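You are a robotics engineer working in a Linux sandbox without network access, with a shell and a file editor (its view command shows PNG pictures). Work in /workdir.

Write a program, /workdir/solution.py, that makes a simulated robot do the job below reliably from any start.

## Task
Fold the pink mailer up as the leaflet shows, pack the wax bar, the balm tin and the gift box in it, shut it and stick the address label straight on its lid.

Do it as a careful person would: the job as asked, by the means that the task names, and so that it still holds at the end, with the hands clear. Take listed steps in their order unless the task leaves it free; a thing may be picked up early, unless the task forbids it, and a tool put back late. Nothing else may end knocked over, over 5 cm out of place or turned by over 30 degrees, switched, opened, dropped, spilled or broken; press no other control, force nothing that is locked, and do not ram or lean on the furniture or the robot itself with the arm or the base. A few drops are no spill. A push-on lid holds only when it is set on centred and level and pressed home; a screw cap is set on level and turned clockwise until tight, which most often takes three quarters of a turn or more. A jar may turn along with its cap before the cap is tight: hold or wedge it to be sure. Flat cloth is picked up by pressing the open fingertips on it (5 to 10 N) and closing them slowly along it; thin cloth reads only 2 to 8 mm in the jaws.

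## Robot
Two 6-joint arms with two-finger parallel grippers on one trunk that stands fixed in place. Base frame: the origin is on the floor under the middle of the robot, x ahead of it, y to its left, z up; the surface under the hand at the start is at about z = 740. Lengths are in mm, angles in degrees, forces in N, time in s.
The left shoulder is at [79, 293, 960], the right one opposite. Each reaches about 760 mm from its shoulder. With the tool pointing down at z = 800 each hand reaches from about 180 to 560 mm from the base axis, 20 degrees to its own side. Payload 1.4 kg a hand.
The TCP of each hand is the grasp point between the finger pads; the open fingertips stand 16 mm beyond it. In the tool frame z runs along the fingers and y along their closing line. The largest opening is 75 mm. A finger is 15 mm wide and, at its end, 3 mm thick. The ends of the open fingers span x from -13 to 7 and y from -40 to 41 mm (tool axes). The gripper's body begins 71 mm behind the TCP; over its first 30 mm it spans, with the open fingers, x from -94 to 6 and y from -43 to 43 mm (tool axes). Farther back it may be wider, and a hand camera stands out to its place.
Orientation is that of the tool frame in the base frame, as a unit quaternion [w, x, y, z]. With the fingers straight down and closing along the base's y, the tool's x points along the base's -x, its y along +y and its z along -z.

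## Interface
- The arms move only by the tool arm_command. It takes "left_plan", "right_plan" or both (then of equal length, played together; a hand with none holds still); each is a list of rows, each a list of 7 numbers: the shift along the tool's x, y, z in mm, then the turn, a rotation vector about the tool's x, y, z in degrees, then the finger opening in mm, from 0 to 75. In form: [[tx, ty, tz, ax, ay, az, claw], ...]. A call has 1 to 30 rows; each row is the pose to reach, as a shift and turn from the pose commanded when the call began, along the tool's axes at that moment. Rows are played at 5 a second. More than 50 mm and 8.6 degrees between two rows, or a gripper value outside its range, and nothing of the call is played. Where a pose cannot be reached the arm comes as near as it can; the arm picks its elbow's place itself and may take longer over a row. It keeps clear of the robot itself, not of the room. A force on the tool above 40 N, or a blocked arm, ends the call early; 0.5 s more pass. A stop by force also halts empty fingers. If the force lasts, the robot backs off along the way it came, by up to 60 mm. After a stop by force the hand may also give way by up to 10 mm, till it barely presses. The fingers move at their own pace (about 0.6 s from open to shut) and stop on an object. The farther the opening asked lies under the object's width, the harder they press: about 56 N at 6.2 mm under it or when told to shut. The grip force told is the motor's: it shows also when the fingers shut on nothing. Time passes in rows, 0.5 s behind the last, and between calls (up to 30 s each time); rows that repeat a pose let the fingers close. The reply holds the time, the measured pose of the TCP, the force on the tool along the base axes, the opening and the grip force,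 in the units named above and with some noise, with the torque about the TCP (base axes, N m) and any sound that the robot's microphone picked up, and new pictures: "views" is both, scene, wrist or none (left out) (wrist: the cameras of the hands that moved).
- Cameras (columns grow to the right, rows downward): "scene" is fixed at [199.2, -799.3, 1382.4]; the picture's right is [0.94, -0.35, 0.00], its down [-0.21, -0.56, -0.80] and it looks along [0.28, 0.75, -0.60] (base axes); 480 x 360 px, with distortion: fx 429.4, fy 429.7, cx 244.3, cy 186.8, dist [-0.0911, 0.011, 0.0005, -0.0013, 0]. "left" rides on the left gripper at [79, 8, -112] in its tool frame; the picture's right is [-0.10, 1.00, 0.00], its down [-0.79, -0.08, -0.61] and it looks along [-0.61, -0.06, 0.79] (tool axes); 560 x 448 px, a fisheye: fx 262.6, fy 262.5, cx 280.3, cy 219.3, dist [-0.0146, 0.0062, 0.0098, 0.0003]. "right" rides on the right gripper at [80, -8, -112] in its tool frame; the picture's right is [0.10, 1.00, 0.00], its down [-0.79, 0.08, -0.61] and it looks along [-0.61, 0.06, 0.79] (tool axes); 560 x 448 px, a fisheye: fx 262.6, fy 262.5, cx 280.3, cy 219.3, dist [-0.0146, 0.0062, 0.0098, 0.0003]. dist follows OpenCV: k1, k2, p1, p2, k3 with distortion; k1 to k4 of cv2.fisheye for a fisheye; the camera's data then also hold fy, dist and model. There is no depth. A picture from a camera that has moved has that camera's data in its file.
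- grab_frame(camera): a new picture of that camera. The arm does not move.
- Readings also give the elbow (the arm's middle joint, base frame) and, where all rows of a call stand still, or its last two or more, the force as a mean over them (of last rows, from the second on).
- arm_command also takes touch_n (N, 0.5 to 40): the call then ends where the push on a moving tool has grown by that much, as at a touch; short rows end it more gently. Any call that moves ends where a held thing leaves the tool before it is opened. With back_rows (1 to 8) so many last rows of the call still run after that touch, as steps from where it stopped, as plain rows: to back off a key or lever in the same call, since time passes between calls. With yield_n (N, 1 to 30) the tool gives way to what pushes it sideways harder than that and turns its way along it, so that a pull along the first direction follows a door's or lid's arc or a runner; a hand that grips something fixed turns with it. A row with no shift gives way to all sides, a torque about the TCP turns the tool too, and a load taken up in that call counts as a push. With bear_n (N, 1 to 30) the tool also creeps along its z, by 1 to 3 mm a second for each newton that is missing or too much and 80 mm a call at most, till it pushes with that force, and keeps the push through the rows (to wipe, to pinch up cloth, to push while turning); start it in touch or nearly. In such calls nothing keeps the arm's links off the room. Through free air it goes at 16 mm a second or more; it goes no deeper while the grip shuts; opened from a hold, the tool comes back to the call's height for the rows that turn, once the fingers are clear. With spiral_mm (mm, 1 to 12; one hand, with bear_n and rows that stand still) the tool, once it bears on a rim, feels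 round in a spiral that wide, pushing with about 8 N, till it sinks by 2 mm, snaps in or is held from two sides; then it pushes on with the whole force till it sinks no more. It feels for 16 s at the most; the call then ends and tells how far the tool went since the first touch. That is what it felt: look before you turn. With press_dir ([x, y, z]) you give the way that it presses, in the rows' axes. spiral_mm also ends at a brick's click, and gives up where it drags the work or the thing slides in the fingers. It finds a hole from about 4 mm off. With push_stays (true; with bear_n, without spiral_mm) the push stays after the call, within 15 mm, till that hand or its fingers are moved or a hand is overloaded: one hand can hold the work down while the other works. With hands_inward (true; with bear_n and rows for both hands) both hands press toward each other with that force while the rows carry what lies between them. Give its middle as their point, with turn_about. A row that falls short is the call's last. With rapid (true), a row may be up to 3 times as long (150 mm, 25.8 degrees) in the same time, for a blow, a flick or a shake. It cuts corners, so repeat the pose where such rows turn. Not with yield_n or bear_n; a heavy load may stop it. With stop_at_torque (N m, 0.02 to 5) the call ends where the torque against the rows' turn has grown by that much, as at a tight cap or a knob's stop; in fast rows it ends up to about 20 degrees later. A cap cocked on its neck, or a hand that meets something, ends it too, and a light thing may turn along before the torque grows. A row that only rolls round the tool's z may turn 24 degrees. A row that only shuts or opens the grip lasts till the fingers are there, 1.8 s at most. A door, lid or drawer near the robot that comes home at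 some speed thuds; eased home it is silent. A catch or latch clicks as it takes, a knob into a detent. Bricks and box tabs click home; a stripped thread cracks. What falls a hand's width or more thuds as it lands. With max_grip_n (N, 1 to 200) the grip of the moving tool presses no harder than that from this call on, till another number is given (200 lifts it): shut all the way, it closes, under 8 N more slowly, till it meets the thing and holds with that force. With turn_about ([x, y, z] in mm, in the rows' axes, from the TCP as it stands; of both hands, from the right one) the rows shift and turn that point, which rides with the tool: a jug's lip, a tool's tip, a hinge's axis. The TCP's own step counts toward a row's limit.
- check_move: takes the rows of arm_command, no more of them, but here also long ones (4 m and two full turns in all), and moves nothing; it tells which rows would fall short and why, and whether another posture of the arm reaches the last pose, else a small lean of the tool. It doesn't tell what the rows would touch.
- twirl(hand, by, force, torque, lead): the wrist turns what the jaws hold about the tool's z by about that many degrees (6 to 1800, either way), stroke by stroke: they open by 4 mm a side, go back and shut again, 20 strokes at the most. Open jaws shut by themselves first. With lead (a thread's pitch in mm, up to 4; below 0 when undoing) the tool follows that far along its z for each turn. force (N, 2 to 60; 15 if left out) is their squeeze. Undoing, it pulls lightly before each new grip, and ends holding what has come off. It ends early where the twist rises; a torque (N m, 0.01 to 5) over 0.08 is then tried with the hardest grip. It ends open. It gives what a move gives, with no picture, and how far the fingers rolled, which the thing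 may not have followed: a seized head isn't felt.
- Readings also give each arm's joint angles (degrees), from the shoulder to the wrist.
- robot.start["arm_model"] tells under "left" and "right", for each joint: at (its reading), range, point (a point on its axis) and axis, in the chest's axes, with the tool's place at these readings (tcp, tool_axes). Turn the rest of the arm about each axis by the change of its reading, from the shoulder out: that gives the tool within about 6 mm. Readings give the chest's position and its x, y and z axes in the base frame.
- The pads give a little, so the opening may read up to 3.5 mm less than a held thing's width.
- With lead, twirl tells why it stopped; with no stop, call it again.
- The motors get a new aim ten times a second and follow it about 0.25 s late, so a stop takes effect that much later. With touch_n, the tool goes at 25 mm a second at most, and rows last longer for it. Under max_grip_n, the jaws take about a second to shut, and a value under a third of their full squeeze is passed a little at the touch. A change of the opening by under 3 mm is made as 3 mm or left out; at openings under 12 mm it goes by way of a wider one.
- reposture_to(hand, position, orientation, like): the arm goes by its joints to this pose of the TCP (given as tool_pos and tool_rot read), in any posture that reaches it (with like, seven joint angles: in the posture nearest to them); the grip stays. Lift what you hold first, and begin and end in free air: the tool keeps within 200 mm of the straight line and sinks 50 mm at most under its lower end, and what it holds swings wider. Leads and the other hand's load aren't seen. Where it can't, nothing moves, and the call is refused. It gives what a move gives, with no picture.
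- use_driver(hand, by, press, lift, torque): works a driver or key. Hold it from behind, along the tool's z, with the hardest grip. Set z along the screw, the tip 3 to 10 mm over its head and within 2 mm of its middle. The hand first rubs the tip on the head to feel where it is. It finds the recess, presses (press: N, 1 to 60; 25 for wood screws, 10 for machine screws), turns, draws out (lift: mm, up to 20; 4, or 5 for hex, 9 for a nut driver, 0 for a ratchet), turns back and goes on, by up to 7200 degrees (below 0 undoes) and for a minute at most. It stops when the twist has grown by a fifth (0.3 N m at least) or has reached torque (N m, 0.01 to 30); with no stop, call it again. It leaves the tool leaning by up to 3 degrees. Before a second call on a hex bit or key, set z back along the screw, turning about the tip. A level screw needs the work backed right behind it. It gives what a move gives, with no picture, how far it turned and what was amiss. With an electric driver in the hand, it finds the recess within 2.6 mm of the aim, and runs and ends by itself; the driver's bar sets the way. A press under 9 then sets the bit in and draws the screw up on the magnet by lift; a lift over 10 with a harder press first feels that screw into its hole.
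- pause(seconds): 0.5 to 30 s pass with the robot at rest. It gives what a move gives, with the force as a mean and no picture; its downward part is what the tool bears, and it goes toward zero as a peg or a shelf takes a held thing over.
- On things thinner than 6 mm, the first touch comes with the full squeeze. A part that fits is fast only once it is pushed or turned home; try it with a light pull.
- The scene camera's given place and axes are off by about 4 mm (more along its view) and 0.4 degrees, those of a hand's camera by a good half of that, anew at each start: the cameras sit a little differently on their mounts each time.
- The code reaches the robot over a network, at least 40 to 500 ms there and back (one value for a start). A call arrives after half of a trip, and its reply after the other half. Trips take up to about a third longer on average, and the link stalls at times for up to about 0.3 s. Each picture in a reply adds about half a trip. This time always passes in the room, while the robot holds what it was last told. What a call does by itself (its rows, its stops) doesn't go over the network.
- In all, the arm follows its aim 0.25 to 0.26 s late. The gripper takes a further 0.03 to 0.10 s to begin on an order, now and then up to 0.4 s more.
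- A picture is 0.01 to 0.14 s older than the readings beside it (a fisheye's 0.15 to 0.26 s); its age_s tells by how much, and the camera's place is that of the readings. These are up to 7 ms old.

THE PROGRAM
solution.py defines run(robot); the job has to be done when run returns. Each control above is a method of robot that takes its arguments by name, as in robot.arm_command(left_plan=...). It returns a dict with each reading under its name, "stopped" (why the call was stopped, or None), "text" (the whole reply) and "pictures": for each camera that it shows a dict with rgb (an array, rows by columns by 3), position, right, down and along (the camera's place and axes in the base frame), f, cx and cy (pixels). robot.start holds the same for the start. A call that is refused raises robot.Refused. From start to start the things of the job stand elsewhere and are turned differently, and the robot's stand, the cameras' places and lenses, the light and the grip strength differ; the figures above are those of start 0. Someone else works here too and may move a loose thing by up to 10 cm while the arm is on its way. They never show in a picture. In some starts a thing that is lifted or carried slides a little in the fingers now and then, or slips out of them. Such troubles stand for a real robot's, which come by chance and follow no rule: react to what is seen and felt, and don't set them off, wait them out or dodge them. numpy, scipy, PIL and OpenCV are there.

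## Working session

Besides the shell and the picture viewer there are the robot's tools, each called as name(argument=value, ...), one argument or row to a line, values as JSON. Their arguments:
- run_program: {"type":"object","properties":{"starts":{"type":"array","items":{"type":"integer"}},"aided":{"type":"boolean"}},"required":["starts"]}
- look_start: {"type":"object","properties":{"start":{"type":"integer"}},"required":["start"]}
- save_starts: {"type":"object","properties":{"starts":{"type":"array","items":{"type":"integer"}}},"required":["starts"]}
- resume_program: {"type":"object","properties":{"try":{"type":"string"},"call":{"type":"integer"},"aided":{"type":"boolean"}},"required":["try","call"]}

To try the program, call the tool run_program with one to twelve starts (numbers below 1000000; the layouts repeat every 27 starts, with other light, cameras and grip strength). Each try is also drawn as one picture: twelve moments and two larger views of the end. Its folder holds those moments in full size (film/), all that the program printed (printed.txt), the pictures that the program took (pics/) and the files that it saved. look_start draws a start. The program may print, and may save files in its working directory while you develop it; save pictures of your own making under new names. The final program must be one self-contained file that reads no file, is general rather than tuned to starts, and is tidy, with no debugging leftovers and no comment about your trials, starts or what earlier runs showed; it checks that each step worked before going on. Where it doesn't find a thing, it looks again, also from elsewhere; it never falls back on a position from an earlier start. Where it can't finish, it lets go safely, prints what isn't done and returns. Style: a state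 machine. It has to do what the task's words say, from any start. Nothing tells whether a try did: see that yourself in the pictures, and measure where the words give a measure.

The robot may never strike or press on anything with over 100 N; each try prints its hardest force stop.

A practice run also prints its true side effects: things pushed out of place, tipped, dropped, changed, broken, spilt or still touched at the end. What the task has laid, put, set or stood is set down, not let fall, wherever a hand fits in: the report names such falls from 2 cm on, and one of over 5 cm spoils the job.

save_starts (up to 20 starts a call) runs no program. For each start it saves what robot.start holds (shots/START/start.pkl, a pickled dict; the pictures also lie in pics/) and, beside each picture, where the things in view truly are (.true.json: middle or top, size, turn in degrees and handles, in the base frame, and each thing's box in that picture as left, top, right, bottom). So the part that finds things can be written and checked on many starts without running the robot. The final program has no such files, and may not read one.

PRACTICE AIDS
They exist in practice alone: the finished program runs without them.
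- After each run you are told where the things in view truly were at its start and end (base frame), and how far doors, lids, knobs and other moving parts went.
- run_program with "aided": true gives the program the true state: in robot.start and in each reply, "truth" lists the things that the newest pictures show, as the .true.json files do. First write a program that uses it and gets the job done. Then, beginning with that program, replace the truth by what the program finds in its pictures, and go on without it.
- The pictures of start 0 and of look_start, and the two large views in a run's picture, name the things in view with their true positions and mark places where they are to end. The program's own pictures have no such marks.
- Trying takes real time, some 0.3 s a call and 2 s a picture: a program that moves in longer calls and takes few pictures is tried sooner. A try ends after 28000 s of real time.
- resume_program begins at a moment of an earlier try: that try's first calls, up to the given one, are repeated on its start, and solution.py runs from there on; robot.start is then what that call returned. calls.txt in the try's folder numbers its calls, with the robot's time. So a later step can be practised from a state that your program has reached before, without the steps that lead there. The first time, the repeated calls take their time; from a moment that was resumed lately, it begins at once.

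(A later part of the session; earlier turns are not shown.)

```bash
cd /workdir; python3 -c "
import json,glob,pickle
for s in range(0,20):
    d={}
    for f in glob.glob(f'shots/{s}/pics/*.true.json'):
        for t in json.load(open(f))['things']:
            t.pop('box',None); d[t['name']]=t
    print('---',s)
    for k in sorted(d):
        if s<2 or 'moves' not in d[k]: print(d[k])
st=pickle.load(open('shots/0/start.pkl','rb'))
for k,v in st.items():
    if k!='pictures': print(k,v)
print({k:{a:b for a,b in v.items() if a!='rgb'} for k,v in st['pictures'].items()})
"; pip list 2>/dev/null
```

```text
--- 0
{'name': 'address label', 'centre': [431.0, -420.0, 815.0], 'size': [60.0, 90.0, 0.0], 'yaw': -54.0, 'tilt': 0, 'foot_top_z': [814.0, 816.0]}
{'name': 'balm tin', 'centre': [350.0, 224.0, 753.0], 'size': [52.0, 52.0, 19.0], 'yaw': -68.0, 'tilt': 0, 'foot_top_z': [744.0, 763.0]}
{'name': 'gift box', 'centre': [521.0, 266.0, 753.0], 'size': [52.0, 52.0, 18.0], 'yaw': -72.0, 'tilt': 0, 'foot_top_z': [744.0, 762.0]}
{'name': 'order tray', 'centre': [435.0, 245.0, 744.0], 'size': [130.0, 280.0, 9.0], 'yaw': -76.0, 'tilt': 0, 'foot_top_z': [740.0, 749.0]}
{'name': 'pink mailer', 'centre': [362.0, -96.0, 741.0], 'size': [186.0, 113.0, 3.0], 'yaw': -73.0, 'tilt': 0, 'foot_top_z': [740.0, 743.0]}
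{'name': 'pink mailer front wall', 'centre': [277.0, -123.0, 741.0], 'moves': 'turns', 'axis': [-0.3, 0.95, 0.0], 'pivot': [308.0, -113.0, 741.0], 'now': 0.0, 'shut_open': [90.0, 0.0]}
{'name': 'pink mailer inside', 'top': [366.0, -95.0, 743.0], 'size': [142.0, 86.0], 'yaw': -73.0}
{'name': 'pink mailer left back ear', 'centre': [411.0, 40.0, 741.0], 'handles': [[401.0, 57.0, 741.0]], 'moves': 'turns', 'axis': [0.95, 0.3, 0.0], 'pivot': [421.0, 16.0, 741.0], 'now': 0.0, 'shut_open': [90.0, 0.0]}
{'name': 'pink mailer left inner wall', 'centre': [303.0, 92.0, 741.0], 'handles': [[295.0, 115.0, 741.0]], 'moves': 'turns', 'axis': [0.95, 0.3, 0.0], 'pivot': [312.0, 61.0, 741.0], 'now': 0.0, 'shut_open': [90.0, 0.0]}
{'name': 'pink mailer left lid wing', 'centre': [499.0, 58.0, 741.0], 'handles': [[502.0, 84.0, 741.0]], 'moves': 'turns', 'axis': [0.95, 0.3, 0.0], 'pivot': [504.0, 34.0, 741.0], 'now': 0.0, 'shut_open': [90.0, 0.0]}
{'name': 'pink mailer left outer wall', 'centre': [324.0, 24.0, 741.0], 'moves': 'turns', 'axis': [0.95, 0.3, 0.0], 'pivot': [334.0, -7.0, 741.0], 'now': -0.0, 'shut_open': [90.0, 0.0]}
{'name': 'pink mailer left wall top', 'centre': [313.0, 58.0, 741.0], 'moves': 'turns', 'axis': [0.95, 0.3, 0.0], 'pivot': [314.0, 55.0, 741.0], 'now': 0.0, 'shut_open': [90.0, 0.0]}
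{'name': 'pink mailer right front ear', 'centre': [313.0, -232.0, 741.0], 'handles': [[322.0, -250.0, 741.0]], 'moves': 'turns', 'axis': [-0.95, -0.3, 0.0], 'pivot': [303.0, -209.0, 741.0], 'now': -0.0, 'shut_open': [90.0, 0.0]}
{'name': 'pink mailer right outer wall', 'centre': [400.0, -216.0, 741.0], 'moves': 'turns', 'axis': [-0.95, -0.3, 0.0], 'pivot': [390.0, -185.0, 741.0], 'now': -0.0, 'shut_open': [90.0, 0.0]}
{'name': 'pink mailer right wall top', 'centre': [410.0, -251.0, 741.0], 'moves': 'turns', 'axis': [-0.95, -0.3, 0.0], 'pivot': [409.0, -247.0, 741.0], 'now': 0.0, 'shut_open': [90.0, 0.0]}
{'name': 'wax bar', 'centre': [435.0, 245.0, 753.0], 'size': [75.0, 45.0, 18.0], 'yaw': -79.0, 'tilt': 0, 'foot_top_z': [744.0, 762.0]}
--- 1
{'name': 'address label', 'centre': [472.0, -365.0, 815.0], 'size': [60.0, 90.0, 0.0], 'yaw': -92.0, 'tilt': 0, 'foot_top_z': [814.0, 816.0]}
{'name': 'balm tin', 'centre': [389.0, 282.0, 753.0], 'size': [52.0, 52.0, 19.0], 'yaw': -85.0, 'tilt': 0, 'foot_top_z': [744.0, 763.0]}
{'name': 'gift box', 'centre': [565.0, 272.0, 753.0], 'size': [52.0, 52.0, 18.0], 'yaw': -89.0, 'tilt': 0, 'foot_top_z': [744.0, 762.0]}
{'name': 'label feeder', 'centre': [510.0, -366.0, 777.0], 'size': [120.0, 118.0, 75.0], 'yaw': -92.0, 'tilt': 0, 'foot_top_z': [740.0, 815.0]}
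{'name': 'orange t-shirt', 'centre': [661.0, -569.0, 770.0], 'corners': [[766.0, -498.0, 742.0], [612.0, -476.0, 741.0], [585.0, -667.0, 758.0], [683.0, -658.0, 814.0]], 'top_z': 840.0, 'own_corners': [[673.0, -601.0, 749.0], [679.0, -575.0, 741.0], [748.0, -511.0, 741.0], [562.0, -596.0, 742.0]], 'lies_open': 0.22, 'neck': [645.0, -526.0, 742.0]}
{'name': 'order tray', 'centre': [477.0, 277.0, 744.0], 'size': [130.0, 280.0, 9.0], 'yaw': -93.0, 'tilt': 0, 'foot_top_z': [740.0, 749.0]}
{'name': 'pink mailer', 'centre': [430.0, -45.0, 741.0], 'size': [186.0, 113.0, 3.0], 'yaw': -74.0, 'tilt': 0, 'foot_top_z': [740.0, 743.0]}
{'name': 'pink mailer inside', 'top': [434.0, -44.0, 743.0], 'size': [142.0, 86.0], 'yaw': -74.0}
{'name': 'pink mailer right front ear', 'centre': [377.0, -180.0, 741.0], 'handles': [[386.0, -197.0, 741.0]], 'moves': 'turns', 'axis': [-0.96, -0.27, 0.0], 'pivot': [368.0, -156.0, 741.0], 'now': -0.0, 'shut_open': [90.0, 0.0]}
{'name': 'pink mailer right inner wall', 'centre': [483.0, -235.0, 741.0], 'handles': [[490.0, -258.0, 741.0]], 'moves': 'turns', 'axis': [-0.96, -0.27, 0.0], 'pivot': [475.0, -204.0, 741.0], 'now': 0.0, 'shut_open': [90.0, 0.0]}
{'name': 'pink mailer right outer wall', 'centre': [464.0, -167.0, 741.0], 'moves': 'turns', 'axis': [-0.96, -0.27, 0.0], 'pivot': [455.0, -135.0, 741.0], 'now': -0.0, 'shut_open': [90.0, 0.0]}
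{'name': 'pink mailer right wall top', 'centre': [474.0, -201.0, 741.0], 'moves': 'turns', 'axis': [-0.96, -0.27, 0.0], 'pivot': [473.0, -198.0, 741.0], 'now': 0.0, 'shut_open': [90.0, 0.0]}
{'name': 'wax bar', 'centre': [477.0, 277.0, 753.0], 'size': [75.0, 45.0, 18.0], 'yaw': -96.0, 'tilt': 0, 'foot_top_z': [744.0, 762.0]}
--- 2
{'name': 'address label', 'centre': [403.0, -415.0, 815.0], 'size': [60.0, 90.0, 0.0], 'yaw': -79.0, 'tilt': 0, 'foot_top_z': [814.0, 816.0]}
{'name': 'balm tin', 'centre': [318.0, 224.0, 753.0], 'size': [52.0, 52.0, 19.0], 'yaw': -77.0, 'tilt': 0, 'foot_top_z': [744.0, 763.0]}
{'name': 'gift box', 'centre': [493.0, 240.0, 753.0], 'size': [52.0, 52.0, 18.0], 'yaw': -81.0, 'tilt': 0, 'foot_top_z': [744.0, 762.0]}
{'name': 'order tray', 'centre': [405.0, 232.0, 744.0], 'size': [130.0, 280.0, 9.0], 'yaw': -85.0, 'tilt': 0, 'foot_top_z': [740.0, 749.0]}
{'name': 'pink mailer', 'centre': [358.0, -97.0, 741.0], 'size': [186.0, 113.0, 3.0], 'yaw': -100.0, 'tilt': 0, 'foot_top_z': [740.0, 743.0]}
{'name': 'pink mailer inside', 'top': [362.0, -98.0, 743.0], 'size': [142.0, 86.0], 'yaw': -100.0}
{'name': 'wax bar', 'centre': [405.0, 232.0, 753.0], 'size': [75.0, 45.0, 18.0], 'yaw': -88.0, 'tilt': 0, 'foot_top_z': [744.0, 762.0]}
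--- 3
{'name': 'address label', 'centre': [419.0, -426.0, 815.0], 'size': [60.0, 90.0, 0.0], 'yaw': -83.0, 'tilt': 0, 'foot_top_z': [814.0, 816.0]}
{'name': 'balm tin', 'centre': [363.0, 240.0, 753.0], 'size': [52.0, 52.0, 19.0], 'yaw': -76.0, 'tilt': 0, 'foot_top_z': [744.0, 763.0]}
{'name': 'gift box', 'centre': [538.0, 258.0, 753.0], 'size': [52.0, 52.0, 18.0], 'yaw': -80.0, 'tilt': 0, 'foot_top_z': [744.0, 762.0]}
{'name': 'label feeder', 'centre': [457.0, -422.0, 777.0], 'size': [120.0, 118.0, 75.0], 'yaw': -83.0, 'tilt': 0, 'foot_top_z': [740.0, 815.0]}
{'name': 'orange t-shirt', 'centre': [611.0, -619.0, 770.0], 'corners': [[716.0, -548.0, 742.0], [562.0, -526.0, 741.0], [535.0, -717.0, 758.0], [633.0, -708.0, 814.0]], 'top_z': 840.0, 'own_corners': [[623.0, -651.0, 749.0], [629.0, -625.0, 741.0], [698.0, -561.0, 741.0], [512.0, -646.0, 742.0]], 'lies_open': 0.22, 'neck': [595.0, -576.0, 742.0]}
{'name': 'order tray', 'centre': [451.0, 249.0, 744.0], 'size': [130.0, 280.0, 9.0], 'yaw': -84.0, 'tilt': 0, 'foot_top_z': [740.0, 749.0]}
{'name': 'pink mailer', 'centre': [412.0, -94.0, 741.0], 'size': [186.0, 113.0, 3.0], 'yaw': -110.0, 'tilt': 0, 'foot_top_z': [740.0, 743.0]}
{'name': 'pink mailer inside', 'top': [416.0, -95.0, 743.0], 'size': [142.0, 86.0], 'yaw': -110.0}
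{'name': 'wax bar', 'centre': [451.0, 249.0, 753.0], 'size': [75.0, 45.0, 18.0], 'yaw': -87.0, 'tilt': 0, 'foot_top_z': [744.0, 762.0]}
--- 4
{'name': 'address label', 'centre': [502.0, -453.0, 815.0], 'size': [60.0, 90.0, 0.0], 'yaw': -115.0, 'tilt': 0, 'foot_top_z': [814.0, 816.0]}
{'name': 'balm tin', 'centre': [436.0, 177.0, 753.0], 'size': [52.0, 52.0, 19.0], 'yaw': -87.0, 'tilt': 0, 'foot_top_z': [744.0, 763.0]}
{'name': 'gift box', 'centre': [611.0, 162.0, 753.0], 'size': [52.0, 52.0, 18.0], 'yaw': -91.0, 'tilt': 0, 'foot_top_z': [744.0, 762.0]}
{'name': 'pink mailer', 'centre': [452.0, -150.0, 741.0], 'size': [186.0, 113.0, 3.0], 'yaw': -86.0, 'tilt': 0, 'foot_top_z': [740.0, 743.0]}
{'name': 'pink mailer inside', 'top': [456.0, -150.0, 743.0], 'size': [142.0, 86.0], 'yaw': -86.0}
{'name': 'wax bar', 'centre': [523.0, 169.0, 753.0], 'size': [75.0, 45.0, 18.0], 'yaw': -98.0, 'tilt': 0, 'foot_top_z': [744.0, 762.0]}
--- 5
{'name': 'address label', 'centre': [473.0, -466.0, 815.0], 'size': [60.0, 90.0, 0.0], 'yaw': -75.0, 'tilt': 0, 'foot_top_z': [814.0, 816.0]}
{'name': 'balm tin', 'centre': [442.0, 256.0, 753.0], 'size': [52.0, 52.0, 19.0], 'yaw': -108.0, 'tilt': 0, 'foot_top_z': [744.0, 763.0]}
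{'name': 'gift box', 'centre': [601.0, 180.0, 753.0], 'size': [52.0, 52.0, 18.0], 'yaw': -112.0, 'tilt': 0, 'foot_top_z': [744.0, 762.0]}
{'name': 'label feeder', 'centre': [510.0, -456.0, 777.0], 'size': [120.0, 118.0, 75.0], 'yaw': -75.0, 'tilt': 0, 'foot_top_z': [740.0, 815.0]}
{'name': 'orange t-shirt', 'centre': [661.0, -669.0, 770.0], 'corners': [[766.0, -598.0, 742.0], [612.0, -576.0, 741.0], [585.0, -767.0, 758.0], [683.0, -758.0, 814.0]], 'top_z': 840.0, 'own_corners': [[673.0, -701.0, 749.0], [679.0, -675.0, 741.0], [748.0, -611.0, 741.0], [562.0, -696.0, 742.0]], 'lies_open': 0.22, 'neck': [645.0, -626.0, 742.0]}
{'name': 'order tray', 'centre': [521.0, 218.0, 744.0], 'size': [130.0, 280.0, 9.0], 'yaw': -116.0, 'tilt': 0, 'foot_top_z': [740.0, 749.0]}
{'name': 'pink mailer', 'centre': [426.0, -121.0, 741.0], 'size': [186.0, 113.0, 3.0], 'yaw': -109.0, 'tilt': 0, 'foot_top_z': [740.0, 743.0]}
{'name': 'pink mailer inside', 'top': [430.0, -123.0, 743.0], 'size': [142.0, 86.0], 'yaw': -109.0}
{'name': 'wax bar', 'centre': [521.0, 218.0, 753.0], 'size': [75.0, 45.0, 18.0], 'yaw': -119.0, 'tilt': 0, 'foot_top_z': [744.0, 762.0]}
--- 6
{'name': 'address label', 'centre': [425.0, -460.0, 815.0], 'size': [60.0, 90.0, 0.0], 'yaw': -108.0, 'tilt': 0, 'foot_top_z': [814.0, 816.0]}
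{'name': 'balm tin', 'centre': [379.0, 183.0, 753.0], 'size': [52.0, 52.0, 19.0], 'yaw': -75.0, 'tilt': 0, 'foot_top_z': [744.0, 763.0]}
{'name': 'gift box', 'centre': [554.0, 205.0, 753.0], 'size': [52.0, 52.0, 18.0], 'yaw': -79.0, 'tilt': 0, 'foot_top_z': [744.0, 762.0]}
{'name': 'pink mailer', 'centre': [373.0, -148.0, 741.0], 'size': [186.0, 113.0, 3.0], 'yaw': -65.0, 'tilt': 0, 'foot_top_z': [740.0, 743.0]}
{'name': 'pink mailer inside', 'top': [377.0, -147.0, 743.0], 'size': [142.0, 86.0], 'yaw': -65.0}
{'name': 'wax bar', 'centre': [467.0, 194.0, 753.0], 'size': [75.0, 45.0, 18.0], 'yaw': -86.0, 'tilt': 0, 'foot_top_z': [744.0, 762.0]}
--- 7
{'name': 'address label', 'centre': [515.0, -437.0, 815.0], 'size': [60.0, 90.0, 0.0], 'yaw': -79.0, 'tilt': 0, 'foot_top_z': [814.0, 816.0]}
{'name': 'balm tin', 'centre': [441.0, 256.0, 753.0], 'size': [52.0, 52.0, 19.0], 'yaw': -78.0, 'tilt': 0, 'foot_top_z': [744.0, 763.0]}
{'name': 'gift box', 'centre': [617.0, 270.0, 753.0], 'size': [52.0, 52.0, 18.0], 'yaw': -82.0, 'tilt': 0, 'foot_top_z': [744.0, 762.0]}
{'name': 'label feeder', 'centre': [552.0, -430.0, 777.0], 'size': [120.0, 118.0, 75.0], 'yaw': -79.0, 'tilt': 0, 'foot_top_z': [740.0, 815.0]}
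{'name': 'orange t-shirt', 'centre': [661.0, -619.0, 770.0], 'corners': [[766.0, -548.0, 742.0], [612.0, -526.0, 741.0], [585.0, -717.0, 758.0], [683.0, -708.0, 814.0]], 'top_z': 840.0, 'own_corners': [[673.0, -651.0, 749.0], [679.0, -625.0, 741.0], [748.0, -561.0, 741.0], [562.0, -646.0, 742.0]], 'lies_open': 0.22, 'neck': [645.0, -576.0, 742.0]}
{'name': 'order tray', 'centre': [529.0, 263.0, 744.0], 'size': [130.0, 280.0, 9.0], 'yaw': -86.0, 'tilt': 0, 'foot_top_z': [740.0, 749.0]}
{'name': 'pink mailer', 'centre': [448.0, -64.0, 741.0], 'size': [186.0, 113.0, 3.0], 'yaw': -74.0, 'tilt': 0, 'foot_top_z': [740.0, 743.0]}
{'name': 'pink mailer inside', 'top': [452.0, -63.0, 743.0], 'size': [142.0, 86.0], 'yaw': -74.0}
{'name': 'wax bar', 'centre': [529.0, 263.0, 753.0], 'size': [75.0, 45.0, 18.0], 'yaw': -89.0, 'tilt': 0, 'foot_top_z': [744.0, 762.0]}
--- 8
{'name': 'address label', 'centre': [377.0, -346.0, 815.0], 'size': [60.0, 90.0, 0.0], 'yaw': -80.0, 'tilt': 0, 'foot_top_z': [814.0, 816.0]}
{'name': 'balm tin', 'centre': [315.0, 364.0, 753.0], 'size': [52.0, 52.0, 19.0], 'yaw': -95.0, 'tilt': 0, 'foot_top_z': [744.0, 763.0]}
{'name': 'gift box', 'centre': [486.0, 325.0, 753.0], 'size': [52.0, 52.0, 18.0], 'yaw': -99.0, 'tilt': 0, 'foot_top_z': [744.0, 762.0]}
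{'name': 'order tray', 'centre': [401.0, 344.0, 744.0], 'size': [130.0, 280.0, 9.0], 'yaw': -103.0, 'tilt': 0, 'foot_top_z': [740.0, 749.0]}
{'name': 'pink mailer', 'centre': [363.0, 31.0, 741.0], 'size': [186.0, 113.0, 3.0], 'yaw': -66.0, 'tilt': 0, 'foot_top_z': [740.0, 743.0]}
{'name': 'pink mailer inside', 'top': [366.0, 33.0, 743.0], 'size': [142.0, 86.0], 'yaw': -66.0}
{'name': 'wax bar', 'centre': [401.0, 344.0, 753.0], 'size': [75.0, 45.0, 18.0], 'yaw': -106.0, 'tilt': 0, 'foot_top_z': [744.0, 762.0]}
--- 9
{'name': 'address label', 'centre': [394.0, -275.0, 815.0], 'size': [60.0, 90.0, 0.0], 'yaw': -64.0, 'tilt': 0, 'foot_top_z': [814.0, 816.0]}
{'name': 'balm tin', 'centre': [313.0, 378.0, 753.0], 'size': [52.0, 52.0, 19.0], 'yaw': -76.0, 'tilt': 0, 'foot_top_z': [744.0, 763.0]}
{'name': 'gift box', 'centre': [488.0, 397.0, 753.0], 'size': [52.0, 52.0, 18.0], 'yaw': -80.0, 'tilt': 0, 'foot_top_z': [744.0, 762.0]}
{'name': 'pink mailer', 'centre': [339.0, 42.0, 741.0], 'size': [186.0, 113.0, 3.0], 'yaw': -107.0, 'tilt': 0, 'foot_top_z': [740.0, 743.0]}
{'name': 'pink mailer inside', 'top': [342.0, 41.0, 743.0], 'size': [142.0, 86.0], 'yaw': -107.0}
{'name': 'wax bar', 'centre': [400.0, 388.0, 753.0], 'size': [75.0, 45.0, 18.0], 'yaw': -87.0, 'tilt': 0, 'foot_top_z': [744.0, 762.0]}
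--- 10
{'name': 'address label', 'centre': [437.0, -414.0, 815.0], 'size': [60.0, 90.0, 0.0], 'yaw': -97.0, 'tilt': 0, 'foot_top_z': [814.0, 816.0]}
{'name': 'balm tin', 'centre': [364.0, 225.0, 753.0], 'size': [52.0, 52.0, 19.0], 'yaw': -76.0, 'tilt': 0, 'foot_top_z': [744.0, 763.0]}
{'name': 'gift box', 'centre': [539.0, 242.0, 753.0], 'size': [52.0, 52.0, 18.0], 'yaw': -80.0, 'tilt': 0, 'foot_top_z': [744.0, 762.0]}
{'name': 'pink mailer', 'centre': [384.0, -99.0, 741.0], 'size': [186.0, 113.0, 3.0], 'yaw': -93.0, 'tilt': 0, 'foot_top_z': [740.0, 743.0]}
{'name': 'pink mailer inside', 'top': [388.0, -99.0, 743.0], 'size': [142.0, 86.0], 'yaw': -93.0}
{'name': 'wax bar', 'centre': [452.0, 234.0, 753.0], 'size': [75.0, 45.0, 18.0], 'yaw': -87.0, 'tilt': 0, 'foot_top_z': [744.0, 762.0]}
--- 11
{'name': 'address label', 'centre': [507.0, -346.0, 815.0], 'size': [60.0, 90.0, 0.0], 'yaw': -84.0, 'tilt': 0, 'foot_top_z': [814.0, 816.0]}
{'name': 'balm tin', 'centre': [414.0, 278.0, 753.0], 'size': [52.0, 52.0, 19.0], 'yaw': -78.0, 'tilt': 0, 'foot_top_z': [744.0, 763.0]}
{'name': 'gift box', 'centre': [590.0, 289.0, 753.0], 'size': [52.0, 52.0, 18.0], 'yaw': -82.0, 'tilt': 0, 'foot_top_z': [744.0, 762.0]}
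{'name': 'pink mailer', 'centre': [441.0, -55.0, 741.0], 'size': [186.0, 113.0, 3.0], 'yaw': -81.0, 'tilt': 0, 'foot_top_z': [740.0, 743.0]}
{'name': 'pink mailer inside', 'top': [445.0, -55.0, 743.0], 'size': [142.0, 86.0], 'yaw': -81.0}
{'name': 'wax bar', 'centre': [502.0, 283.0, 753.0], 'size': [75.0, 45.0, 18.0], 'yaw': -89.0, 'tilt': 0, 'foot_top_z': [744.0, 762.0]}
--- 12
{'name': 'address label', 'centre': [467.0, -447.0, 815.0], 'size': [60.0, 90.0, 0.0], 'yaw': -81.0, 'tilt': 0, 'foot_top_z': [814.0, 816.0]}
{'name': 'balm tin', 'centre': [381.0, 294.0, 753.0], 'size': [52.0, 52.0, 19.0], 'yaw': -98.0, 'tilt': 0, 'foot_top_z': [744.0, 763.0]}
{'name': 'gift box', 'centre': [550.0, 246.0, 753.0], 'size': [52.0, 52.0, 18.0], 'yaw': -102.0, 'tilt': 0, 'foot_top_z': [744.0, 762.0]}
{'name': 'pink mailer', 'centre': [387.0, -116.0, 741.0], 'size': [186.0, 113.0, 3.0], 'yaw': -66.0, 'tilt': 0, 'foot_top_z': [740.0, 743.0]}
{'name': 'pink mailer inside', 'top': [390.0, -114.0, 743.0], 'size': [142.0, 86.0], 'yaw': -66.0}
{'name': 'wax bar', 'centre': [465.0, 270.0, 753.0], 'size': [75.0, 45.0, 18.0], 'yaw': -109.0, 'tilt': 0, 'foot_top_z': [744.0, 762.0]}
--- 13
{'name': 'address label', 'centre': [439.0, -390.0, 815.0], 'size': [60.0, 90.0, 0.0], 'yaw': -100.0, 'tilt': 0, 'foot_top_z': [814.0, 816.0]}
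{'name': 'balm tin', 'centre': [346.0, 315.0, 753.0], 'size': [52.0, 52.0, 19.0], 'yaw': -79.0, 'tilt': 0, 'foot_top_z': [744.0, 763.0]}
{'name': 'gift box', 'centre': [522.0, 325.0, 753.0], 'size': [52.0, 52.0, 18.0], 'yaw': -83.0, 'tilt': 0, 'foot_top_z': [744.0, 762.0]}
{'name': 'label feeder', 'centre': [476.0, -396.0, 777.0], 'size': [120.0, 118.0, 75.0], 'yaw': -100.0, 'tilt': 0, 'foot_top_z': [740.0, 815.0]}
{'name': 'order tray', 'centre': [434.0, 320.0, 744.0], 'size': [130.0, 280.0, 9.0], 'yaw': -87.0, 'tilt': 0, 'foot_top_z': [740.0, 749.0]}
{'name': 'pink mailer', 'centre': [380.0, -39.0, 741.0], 'size': [186.0, 113.0, 3.0], 'yaw': -100.0, 'tilt': 0, 'foot_top_z': [740.0, 743.0]}
{'name': 'pink mailer inside', 'top': [384.0, -39.0, 743.0], 'size': [142.0, 86.0], 'yaw': -100.0}
{'name': 'wax bar', 'centre': [434.0, 320.0, 753.0], 'size': [75.0, 45.0, 18.0], 'yaw': -90.0, 'tilt': 0, 'foot_top_z': [744.0, 762.0]}
--- 14
{'name': 'address label', 'centre': [431.0, -332.0, 815.0], 'size': [60.0, 90.0, 0.0], 'yaw': -113.0, 'tilt': 0, 'foot_top_z': [814.0, 816.0]}
{'name': 'balm tin', 'centre': [346.0, 286.0, 753.0], 'size': [52.0, 52.0, 19.0], 'yaw': -81.0, 'tilt': 0, 'foot_top_z': [744.0, 763.0]}
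{'name': 'gift box', 'centre': [522.0, 289.0, 753.0], 'size': [52.0, 52.0, 18.0], 'yaw': -85.0, 'tilt': 0, 'foot_top_z': [744.0, 762.0]}
{'name': 'pink mailer', 'centre': [312.0, -18.0, 741.0], 'size': [186.0, 113.0, 3.0], 'yaw': -74.0, 'tilt': 0, 'foot_top_z': [740.0, 743.0]}
{'name': 'pink mailer inside', 'top': [316.0, -17.0, 743.0], 'size': [142.0, 86.0], 'yaw': -74.0}
{'name': 'wax bar', 'centre': [434.0, 287.0, 753.0], 'size': [75.0, 45.0, 18.0], 'yaw': -92.0, 'tilt': 0, 'foot_top_z': [744.0, 762.0]}
--- 15
{'name': 'address label', 'centre': [439.0, -307.0, 815.0], 'size': [60.0, 90.0, 0.0], 'yaw': -110.0, 'tilt': 0, 'foot_top_z': [814.0, 816.0]}
{'name': 'balm tin', 'centre': [357.0, 331.0, 753.0], 'size': [52.0, 52.0, 19.0], 'yaw': -65.0, 'tilt': 0, 'foot_top_z': [744.0, 763.0]}
{'name': 'gift box', 'centre': [525.0, 384.0, 753.0], 'size': [52.0, 52.0, 18.0], 'yaw': -69.0, 'tilt': 0, 'foot_top_z': [744.0, 762.0]}
{'name': 'label feeder', 'centre': [475.0, -320.0, 777.0], 'size': [120.0, 118.0, 75.0], 'yaw': -110.0, 'tilt': 0, 'foot_top_z': [740.0, 815.0]}
{'name': 'order tray', 'centre': [441.0, 357.0, 744.0], 'size': [130.0, 280.0, 9.0], 'yaw': -73.0, 'tilt': 0, 'foot_top_z': [740.0, 749.0]}
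{'name': 'pink mailer', 'centre': [399.0, -10.0, 741.0], 'size': [186.0, 113.0, 3.0], 'yaw': -103.0, 'tilt': 0, 'foot_top_z': [740.0, 743.0]}
{'name': 'pink mailer inside', 'top': [403.0, -10.0, 743.0], 'size': [142.0, 86.0], 'yaw': -103.0}
{'name': 'wax bar', 'centre': [441.0, 357.0, 753.0], 'size': [75.0, 45.0, 18.0], 'yaw': -76.0, 'tilt': 0, 'foot_top_z': [744.0, 762.0]}
--- 16
{'name': 'address label', 'centre': [535.0, -400.0, 815.0], 'size': [60.0, 90.0, 0.0], 'yaw': -69.0, 'tilt': 0, 'foot_top_z': [814.0, 816.0]}
{'name': 'balm tin', 'centre': [444.0, 316.0, 753.0], 'size': [52.0, 52.0, 19.0], 'yaw': -84.0, 'tilt': 0, 'foot_top_z': [744.0, 763.0]}
{'name': 'gift box', 'centre': [620.0, 311.0, 753.0], 'size': [52.0, 52.0, 18.0], 'yaw': -88.0, 'tilt': 0, 'foot_top_z': [744.0, 762.0]}
{'name': 'label feeder', 'centre': [570.0, -387.0, 777.0], 'size': [120.0, 118.0, 75.0], 'yaw': -69.0, 'tilt': 0, 'foot_top_z': [740.0, 815.0]}
{'name': 'order tray', 'centre': [532.0, 314.0, 744.0], 'size': [130.0, 280.0, 9.0], 'yaw': -92.0, 'tilt': 0, 'foot_top_z': [740.0, 749.0]}
{'name': 'pink mailer', 'centre': [462.0, -56.0, 741.0], 'size': [186.0, 113.0, 3.0], 'yaw': -70.0, 'tilt': 0, 'foot_top_z': [740.0, 743.0]}
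{'name': 'pink mailer inside', 'top': [466.0, -55.0, 743.0], 'size': [142.0, 86.0], 'yaw': -70.0}
{'name': 'wax bar', 'centre': [532.0, 314.0, 753.0], 'size': [75.0, 45.0, 18.0], 'yaw': -95.0, 'tilt': 0, 'foot_top_z': [744.0, 762.0]}
--- 17
{'name': 'address label', 'centre': [515.0, -244.0, 815.0], 'size': [60.0, 90.0, 0.0], 'yaw': -120.0, 'tilt': 0, 'foot_top_z': [814.0, 816.0]}
{'name': 'balm tin', 'centre': [446.0, 373.0, 753.0], 'size': [52.0, 52.0, 19.0], 'yaw': -84.0, 'tilt': 0, 'foot_top_z': [744.0, 763.0]}
{'name': 'gift box', 'centre': [622.0, 368.0, 753.0], 'size': [52.0, 52.0, 18.0], 'yaw': -88.0, 'tilt': 0, 'foot_top_z': [744.0, 762.0]}
{'name': 'label feeder', 'centre': [548.0, -263.0, 777.0], 'size': [120.0, 118.0, 75.0], 'yaw': -120.0, 'tilt': 0, 'foot_top_z': [740.0, 815.0]}
{'name': 'orange t-shirt', 'centre': [661.0, -469.0, 770.0], 'corners': [[766.0, -398.0, 742.0], [612.0, -376.0, 741.0], [585.0, -567.0, 758.0], [683.0, -558.0, 814.0]], 'top_z': 840.0, 'own_corners': [[673.0, -501.0, 749.0], [679.0, -475.0, 741.0], [748.0, -411.0, 741.0], [562.0, -496.0, 742.0]], 'lies_open': 0.22, 'neck': [645.0, -426.0, 742.0]}
{'name': 'order tray', 'centre': [534.0, 371.0, 744.0], 'size': [130.0, 280.0, 9.0], 'yaw': -92.0, 'tilt': 0, 'foot_top_z': [740.0, 749.0]}
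{'name': 'pink mailer', 'centre': [418.0, 46.0, 741.0], 'size': [186.0, 113.0, 3.0], 'yaw': -76.0, 'tilt': 0, 'foot_top_z': [740.0, 743.0]}
{'name': 'pink mailer inside', 'top': [421.0, 47.0, 743.0], 'size': [142.0, 86.0], 'yaw': -76.0}
{'name': 'wax bar', 'centre': [534.0, 371.0, 753.0], 'size': [75.0, 45.0, 18.0], 'yaw': -95.0, 'tilt': 0, 'foot_top_z': [744.0, 762.0]}
--- 18
{'name': 'address label', 'centre': [503.0, -424.0, 815.0], 'size': [60.0, 90.0, 0.0], 'yaw': -117.0, 'tilt': 0, 'foot_top_z': [814.0, 816.0]}
{'name': 'balm tin', 'centre': [422.0, 233.0, 753.0], 'size': [52.0, 52.0, 19.0], 'yaw': -72.0, 'tilt': 0, 'foot_top_z': [744.0, 763.0]}
{'name': 'gift box', 'centre': [596.0, 262.0, 753.0], 'size': [52.0, 52.0, 18.0], 'yaw': -76.0, 'tilt': 0, 'foot_top_z': [744.0, 762.0]}
{'name': 'pink mailer', 'centre': [429.0, -98.0, 741.0], 'size': [186.0, 113.0, 3.0], 'yaw': -78.0, 'tilt': 0, 'foot_top_z': [740.0, 743.0]}
{'name': 'pink mailer inside', 'top': [433.0, -97.0, 743.0], 'size': [142.0, 86.0], 'yaw': -78.0}
{'name': 'wax bar', 'centre': [509.0, 248.0, 753.0], 'size': [75.0, 45.0, 18.0], 'yaw': -83.0, 'tilt': 0, 'foot_top_z': [744.0, 762.0]}
--- 19
{'name': 'address label', 'centre': [465.0, -332.0, 815.0], 'size': [60.0, 90.0, 0.0], 'yaw': -106.0, 'tilt': 0, 'foot_top_z': [814.0, 816.0]}
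{'name': 'balm tin', 'centre': [375.0, 357.0, 753.0], 'size': [52.0, 52.0, 19.0], 'yaw': -85.0, 'tilt': 0, 'foot_top_z': [744.0, 763.0]}
{'name': 'gift box', 'centre': [551.0, 349.0, 753.0], 'size': [52.0, 52.0, 18.0], 'yaw': -89.0, 'tilt': 0, 'foot_top_z': [744.0, 762.0]}
{'name': 'label feeder', 'centre': [502.0, -343.0, 777.0], 'size': [120.0, 118.0, 75.0], 'yaw': -106.0, 'tilt': 0, 'foot_top_z': [740.0, 815.0]}
{'name': 'orange t-shirt', 'centre': [611.0, -519.0, 770.0], 'corners': [[716.0, -448.0, 742.0], [563.0, -426.0, 741.0], [535.0, -617.0, 758.0], [633.0, -608.0, 814.0]], 'top_z': 840.0, 'own_corners': [[623.0, -551.0, 749.0], [630.0, -525.0, 741.0], [698.0, -461.0, 741.0], [512.0, -546.0, 742.0]], 'lies_open': 0.22, 'neck': [595.0, -475.0, 742.0]}
{'name': 'order tray', 'centre': [463.0, 353.0, 744.0], 'size': [130.0, 280.0, 9.0], 'yaw': -93.0, 'tilt': 0, 'foot_top_z': [740.0, 749.0]}
{'name': 'pink mailer', 'centre': [387.0, 24.0, 741.0], 'size': [186.0, 113.0, 3.0], 'yaw': -104.0, 'tilt': 0, 'foot_top_z': [740.0, 743.0]}
{'name': 'pink mailer inside', 'top': [391.0, 23.0, 743.0], 'size': [142.0, 86.0], 'yaw': -104.0}
{'name': 'wax bar', 'centre': [463.0, 353.0, 753.0], 'size': [75.0, 45.0, 18.0], 'yaw': -96.0, 'tilt': 0, 'foot_top_z': [744.0, 762.0]}
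stopped None
text clock: 0.0
left_tool_pos: [357.6, 167.0, 954.8]
left_tool_rot: [0.001, 0.005, 1.0, 0.003]
left_ft_force: [0.1, -0.9, -1.3]
left_moment: [0.02, 0.01, 0.0]
left_grip_width: 74.9
left_grip_force: 0.0
left_joint angles: [21.5, 21.0, 0.0, 85.3, 73.7, 90.3, 20.9]
left_elbow: [167.0, 258.1, 1206.1]
right_tool_pos: [302.9, -140.4, 995.0]
right_tool_rot: [0.001, -0.006, 1.0, -0.003]
right_ft_force: [0.2, 0.2, -0.2]
right_moment: [-0.01, 0.02, -0.04]
right_grip_width: 74.9
right_grip_force: 0.1
right_joint angles: [29.3, 12.5, 0.0, 87.3, 80.3, 90.3, 28.6]
right_elbow: [127.0, -262.0, 1218.1]
chest position: [-0.1, -0.1, 960.0]
chest axes: [[1.0, 0.0, 0.0], [0.0, 1.0, 0.0], [0.0, 0.0, 1.0]]
clock 0.0
left_tool_pos [357.6, 167.0, 954.8]
left_tool_rot [0.001, 0.005, 1.0, 0.003]
left_ft_force [0.1, -0.9, -1.3]
left_moment [0.02, 0.01, 0.0]
left_grip_width 74.9
left_grip_force 0.0
left_joint angles [21.5, 21.0, 0.0, 85.3, 73.7, 90.3, 20.9]
left_elbow [167.0, 258.1, 1206.1]
right_tool_pos [302.9, -140.4, 995.0]
right_tool_rot [0.001, -0.006, 1.0, -0.003]
right_ft_force [0.2, 0.2, -0.2]
right_moment [-0.01, 0.02, -0.04]
right_grip_width 74.9
right_grip_force 0.1
right_joint angles [29.3, 12.5, 0.0, 87.3, 80.3, 90.3, 28.6]
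right_elbow [127.0, -262.0, 1218.1]
chest position [-0.1, -0.1, 960.0]
chest axes [[1.0, 0.0, 0.0], [0.0, 1.0, 0.0], [0.0, 0.0, 1.0]]
arm_model {'left': {'at': [21.49, 21.04, 0.0, 85.27, 73.71, 90.31, 20.88], 'range': [[-148.0, 173.0], [-88.0, 118.0], [0.0, 0.0], [2.0, 175.0], [-88.0, 88.0], [2.0, 178.0], [-118.0, 118.0]], 'point': [[60.0, 300.0, -40.9], [78.6, 292.7, 0.0], [78.6, 292.7, 0.0], [166.8, 257.9, 246.4], [401.3, 165.6, 235.2], [438.0, 151.2, 161.2], [401.3, 165.9, 125.9]], 'axis': [[0.0, 0.0, -1.0], [0.3663, 0.9305, 0.0], [0.0, 0.0, 0.0], [0.3663, 0.9305, 0.0], [0.3663, 0.9305, 0.0], [0.9305, -0.3663, -0.0002], [-0.0018, -0.0052, 1.0]], 'slides': [False, False, False, False, False, False, False], 'tcp': [357.5, 167.0, -5.2], 'tool_axes': [[-0.9999, 0.0105, -0.0017], [0.0105, 0.9999, 0.0052], [0.0018, 0.0052, -1.0]]}, 'right': {'at': [29.32, 12.5, 0.0, 87.26, 80.27, 90.34, 28.64], 'range': [[-148.0, 173.0], [-88.0, 118.0], [0.0, 0.0], [2.0, 175.0], [-88.0, 88.0], [2.0, 178.0], [-118.0, 118.0]], 'point': [[60.0, -300.0, -40.9], [77.4, -290.2, 0.0], [77.4, -290.2, 0.0], [127.2, -262.2, 257.7], [346.6, -139.0, 275.3], [381.0, -119.7, 201.3], [346.7, -139.2, 166.0]], 'axis': [[0.0, 0.0, 1.0], [-0.4898, 0.8719, 0.0], [0.0, 0.0, 0.0], [-0.4898, 0.8719, 0.0], [-0.4898, 0.8719, 0.0], [-0.8719, -0.4898, 0.0005], [0.0024, -0.0054, -1.0]], 'slides': [False, False, False, False, False, False, False], 'tcp': [303.0, -140.4, 34.9], 'tool_axes': [[-0.9999, -0.0119, -0.0024], [-0.0119, 0.9999, -0.0054], [0.0024, -0.0054, -1.0]]}}
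{'scene': {'position': array([ 199.2, -799.3, 1382.4]), 'right': array([ 0.9353, -0.3538,  0.    ]), 'down': array([-0.2136, -0.5646, -0.7973]), 'along': array([ 0.2821,  0.7457, -0.6036]), 'f': 429.4, 'cx': 244.3, 'cy': 186.8, 'fy': 429.7, 'dist': array([-0.0911,  0.011 ,  0.0005, -0.0013,  0.    ]), 'model': 'radial', 'age_s': 0.045}, 'right': {'position': array([ 223.4, -149.6, 1106.7]), 'right': array([-0.1101,  0.9939, -0.0062]), 'down': array([0.7841, 0.0907, 0.614 ]), 'along': array([ 0.6108,  0.0627, -0.7893]), 'f': 262.6, 'cx': 280.3, 'cy': 219.3, 'fy': 262.5, 'dist': array([-0.0146,  0.0062,  0.0098,  0.0003]), 'model': 'fisheye', 'age_s': 0.159}, 'left': {'position': array([ 278.4,  175.5, 1067.1]), 'right': array([0.1073, 0.9942, 0.005 ]), 'down': array([ 0.7846, -0.0877,  0.6138]), 'along': array([ 0.6107, -0.0619, -0.7894]), 'f': 262.6, 'cx': 280.3, 'cy': 219.3, 'fy': 262.5, 'dist': array([-0.0146,  0.0062,  0.0098,  0.0003]), 'model': 'fisheye', 'age_s': 0.187}}
```

```bash
cd /workdir; mkdir -p v; python3 -c "
from PIL import Image
ims=[Image.open(f'shots/{s}/pics/000_scene.png') for s in range(12)]
W=Image.new('RGB',(480*4,360*3))
for i,m in enumerate(ims): W.paste(m,(480*(i%4),360*(i//4)))
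W.save('v/a.png')
Image.open('shots/0/pics/000_scene.png').resize((1440,1080),Image.LANCZOS).save('v/b.png')
"
```

```text
(no output)
```

View /workdir/v/a.png

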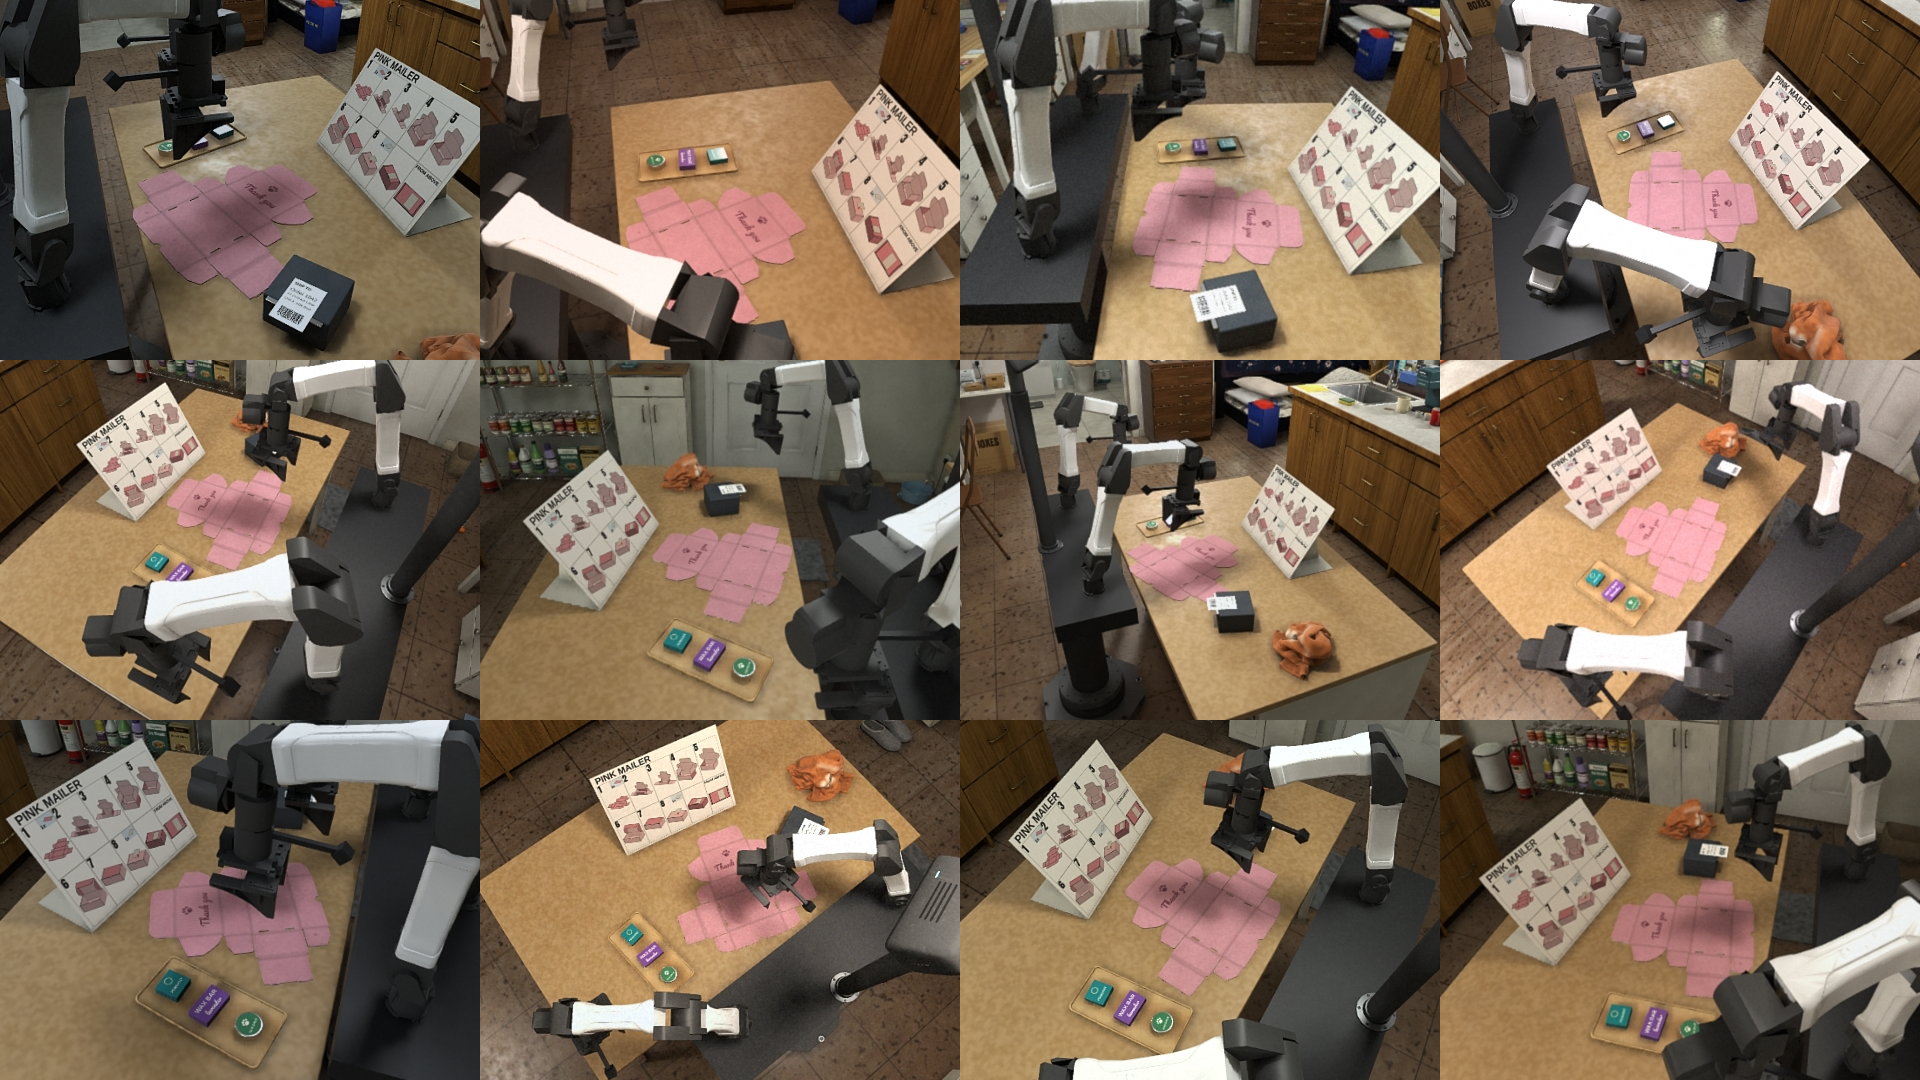

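View /workdir/v/b.png

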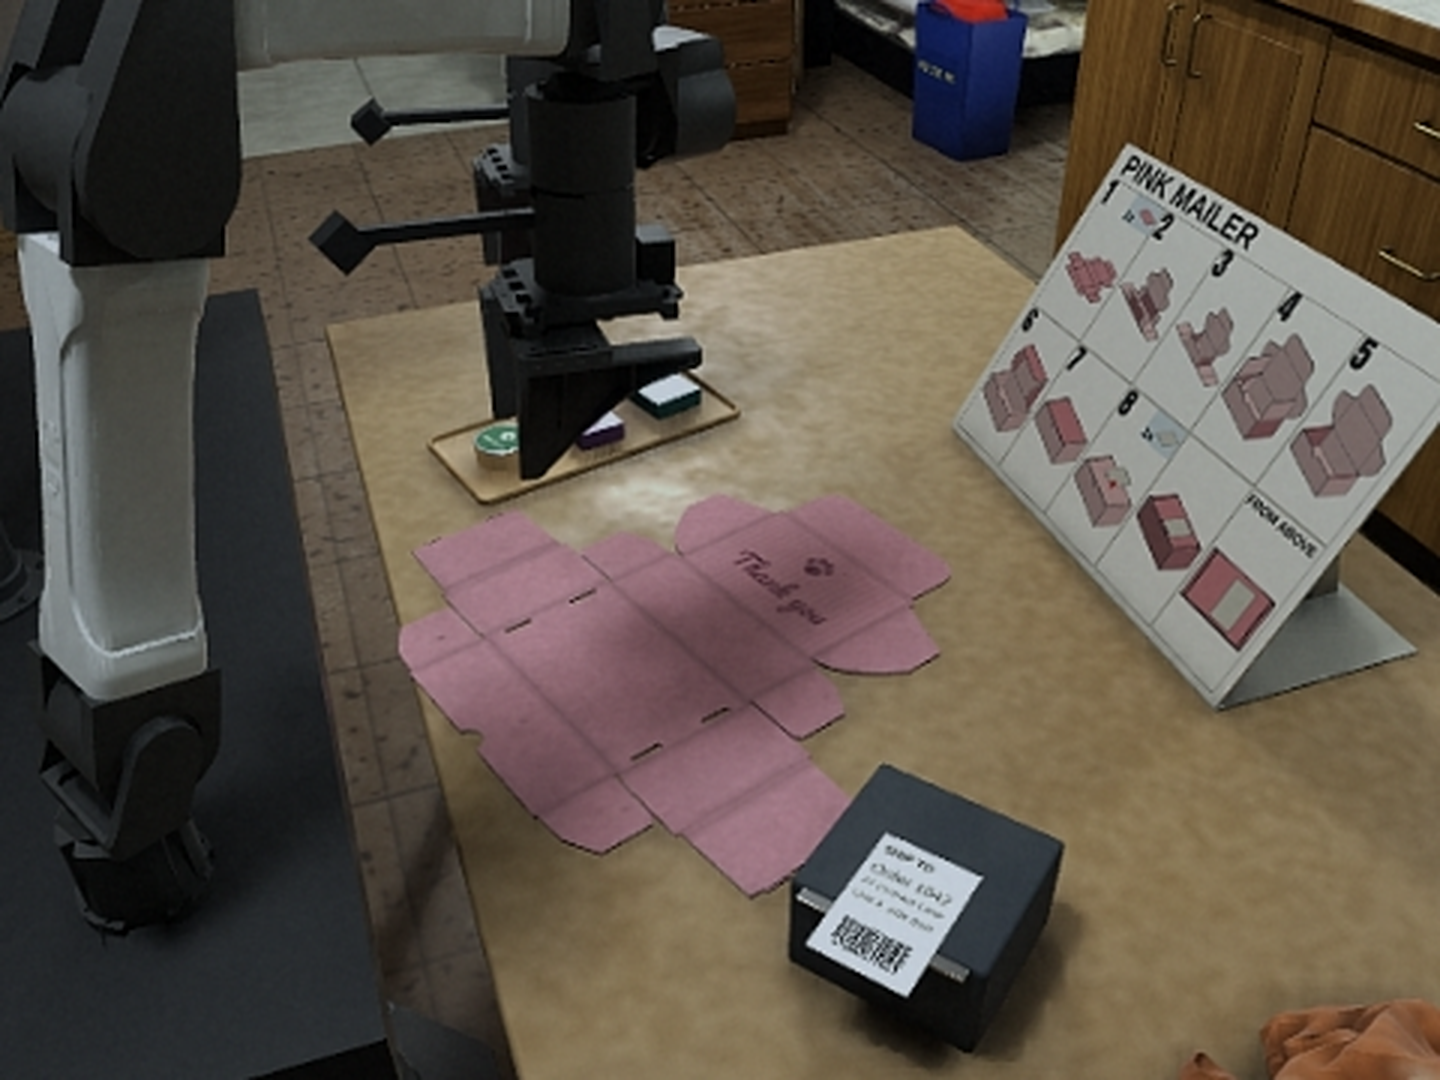

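```bash
mkdir -p /workdir/dev && cd /workdir && cat > dev/lib0.py <<'EOF'
import numpy as np, json, pickle
from scipy.spatial.transform import Rotation as Rot
def unit(v):
    v=np.asarray(v,float); return v/np.linalg.norm(v)
def qmat(q): return Rot.from_quat([q[1],q[2],q[3],q[0]]).as_matrix()
def rot(axis,deg): return Rot.from_rotvec(unit(axis)*np.radians(deg)).as_matrix()
DOWN=np.diag([-1.,1,-1])
X,Y,Z=np.eye(3)
class Bot:
    def __init__(s,robot):
        s.r=robot; s.last=robot.start
        s.p={h:np.array(s.last[h+'_tool_pos'],float) for h in('left','right')}
        s.R={h:qmat(s.last[h+'_tool_rot']) for h in('left','right')}
        s.g={h:min(75,s.last[h+'_grip_width']) for h in('left','right')}
    def go(s,h,p,R=None,g=None,step=40,astep=8,**kw):
        p=np.array(p,float); R=s.R[h] if R is None else R; g=s.g[h] if g is None else g
        d=s.R[h].T@(p-s.p[h]); a=np.degrees(Rot.from_matrix(s.R[h].T@R).as_rotvec())
        n=int(max(1,np.ceil(np.linalg.norm(d)/step),np.ceil(np.linalg.norm(a)/astep)))
        rows=[[*(d*(i+1)/n),*(a*(i+1)/n),g] for i in range(n)]
        s.last=s.r.arm_command(**{h+'_plan':[[float(x) for x in r] for r in rows]},**kw)
        s.p[h]=p; s.R[h]=R; s.g[h]=g
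        print(h,'cmd',p,'got',s.last[h+'_tool_pos'],np.round(np.degrees(Rot.from_matrix(qmat(s.last[h+'_tool_rot'])@R.T).as_rotvec()),1),s.last['stopped'],s.last[h+'_ft_force'],s.last[h+'_joint angles'],s.last['clock'])
        return s.last
EOF
cat dev/lib0.py > solution.py; cat >> solution.py <<'EOF'
def run(robot):
    b=Bot(robot)
    print(robot.start.keys()); print(dir(robot))
    def tr(r):
        for t in r.get('truth',[]): print('   ',t)
    tr(robot.start)
    b.go('left',[330,330,960])
    r=b.go('right',[520,-100,960],rot(Y,-55)@DOWN,views='both'); print(r['text']); print(r.keys())
    r=b.go('right',[640,-100,940],rot(Y,-55)@DOWN,views='both')
    r=b.go('right',[680,-10,920],rot(Y,-55)@DOWN,views='wrist')
    r=b.go('right',[680,-190,920],rot(Y,-55)@DOWN,views='wrist')
    r=b.go('right',[450,-100,950],rot(Y,15)@DOWN,views='both'); tr(r)
    r=b.go('right',[400,-400,950],rot(Y,15)@DOWN,views='both'); tr(r)
    r=b.go('right',[400,-400,950],rot(Y,15)@DOWN,g=0,views='wrist')
    r=robot.pause(seconds=1); print(r.keys()); print(r['text'])
    r=robot.grab_frame(camera='right'); print(r.keys()); print(r['text'])
    r=robot.check_move(right_plan=[[-500,0,0,0,0,0,0]]); print(r)
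EOF
```

```text
(no output)
```

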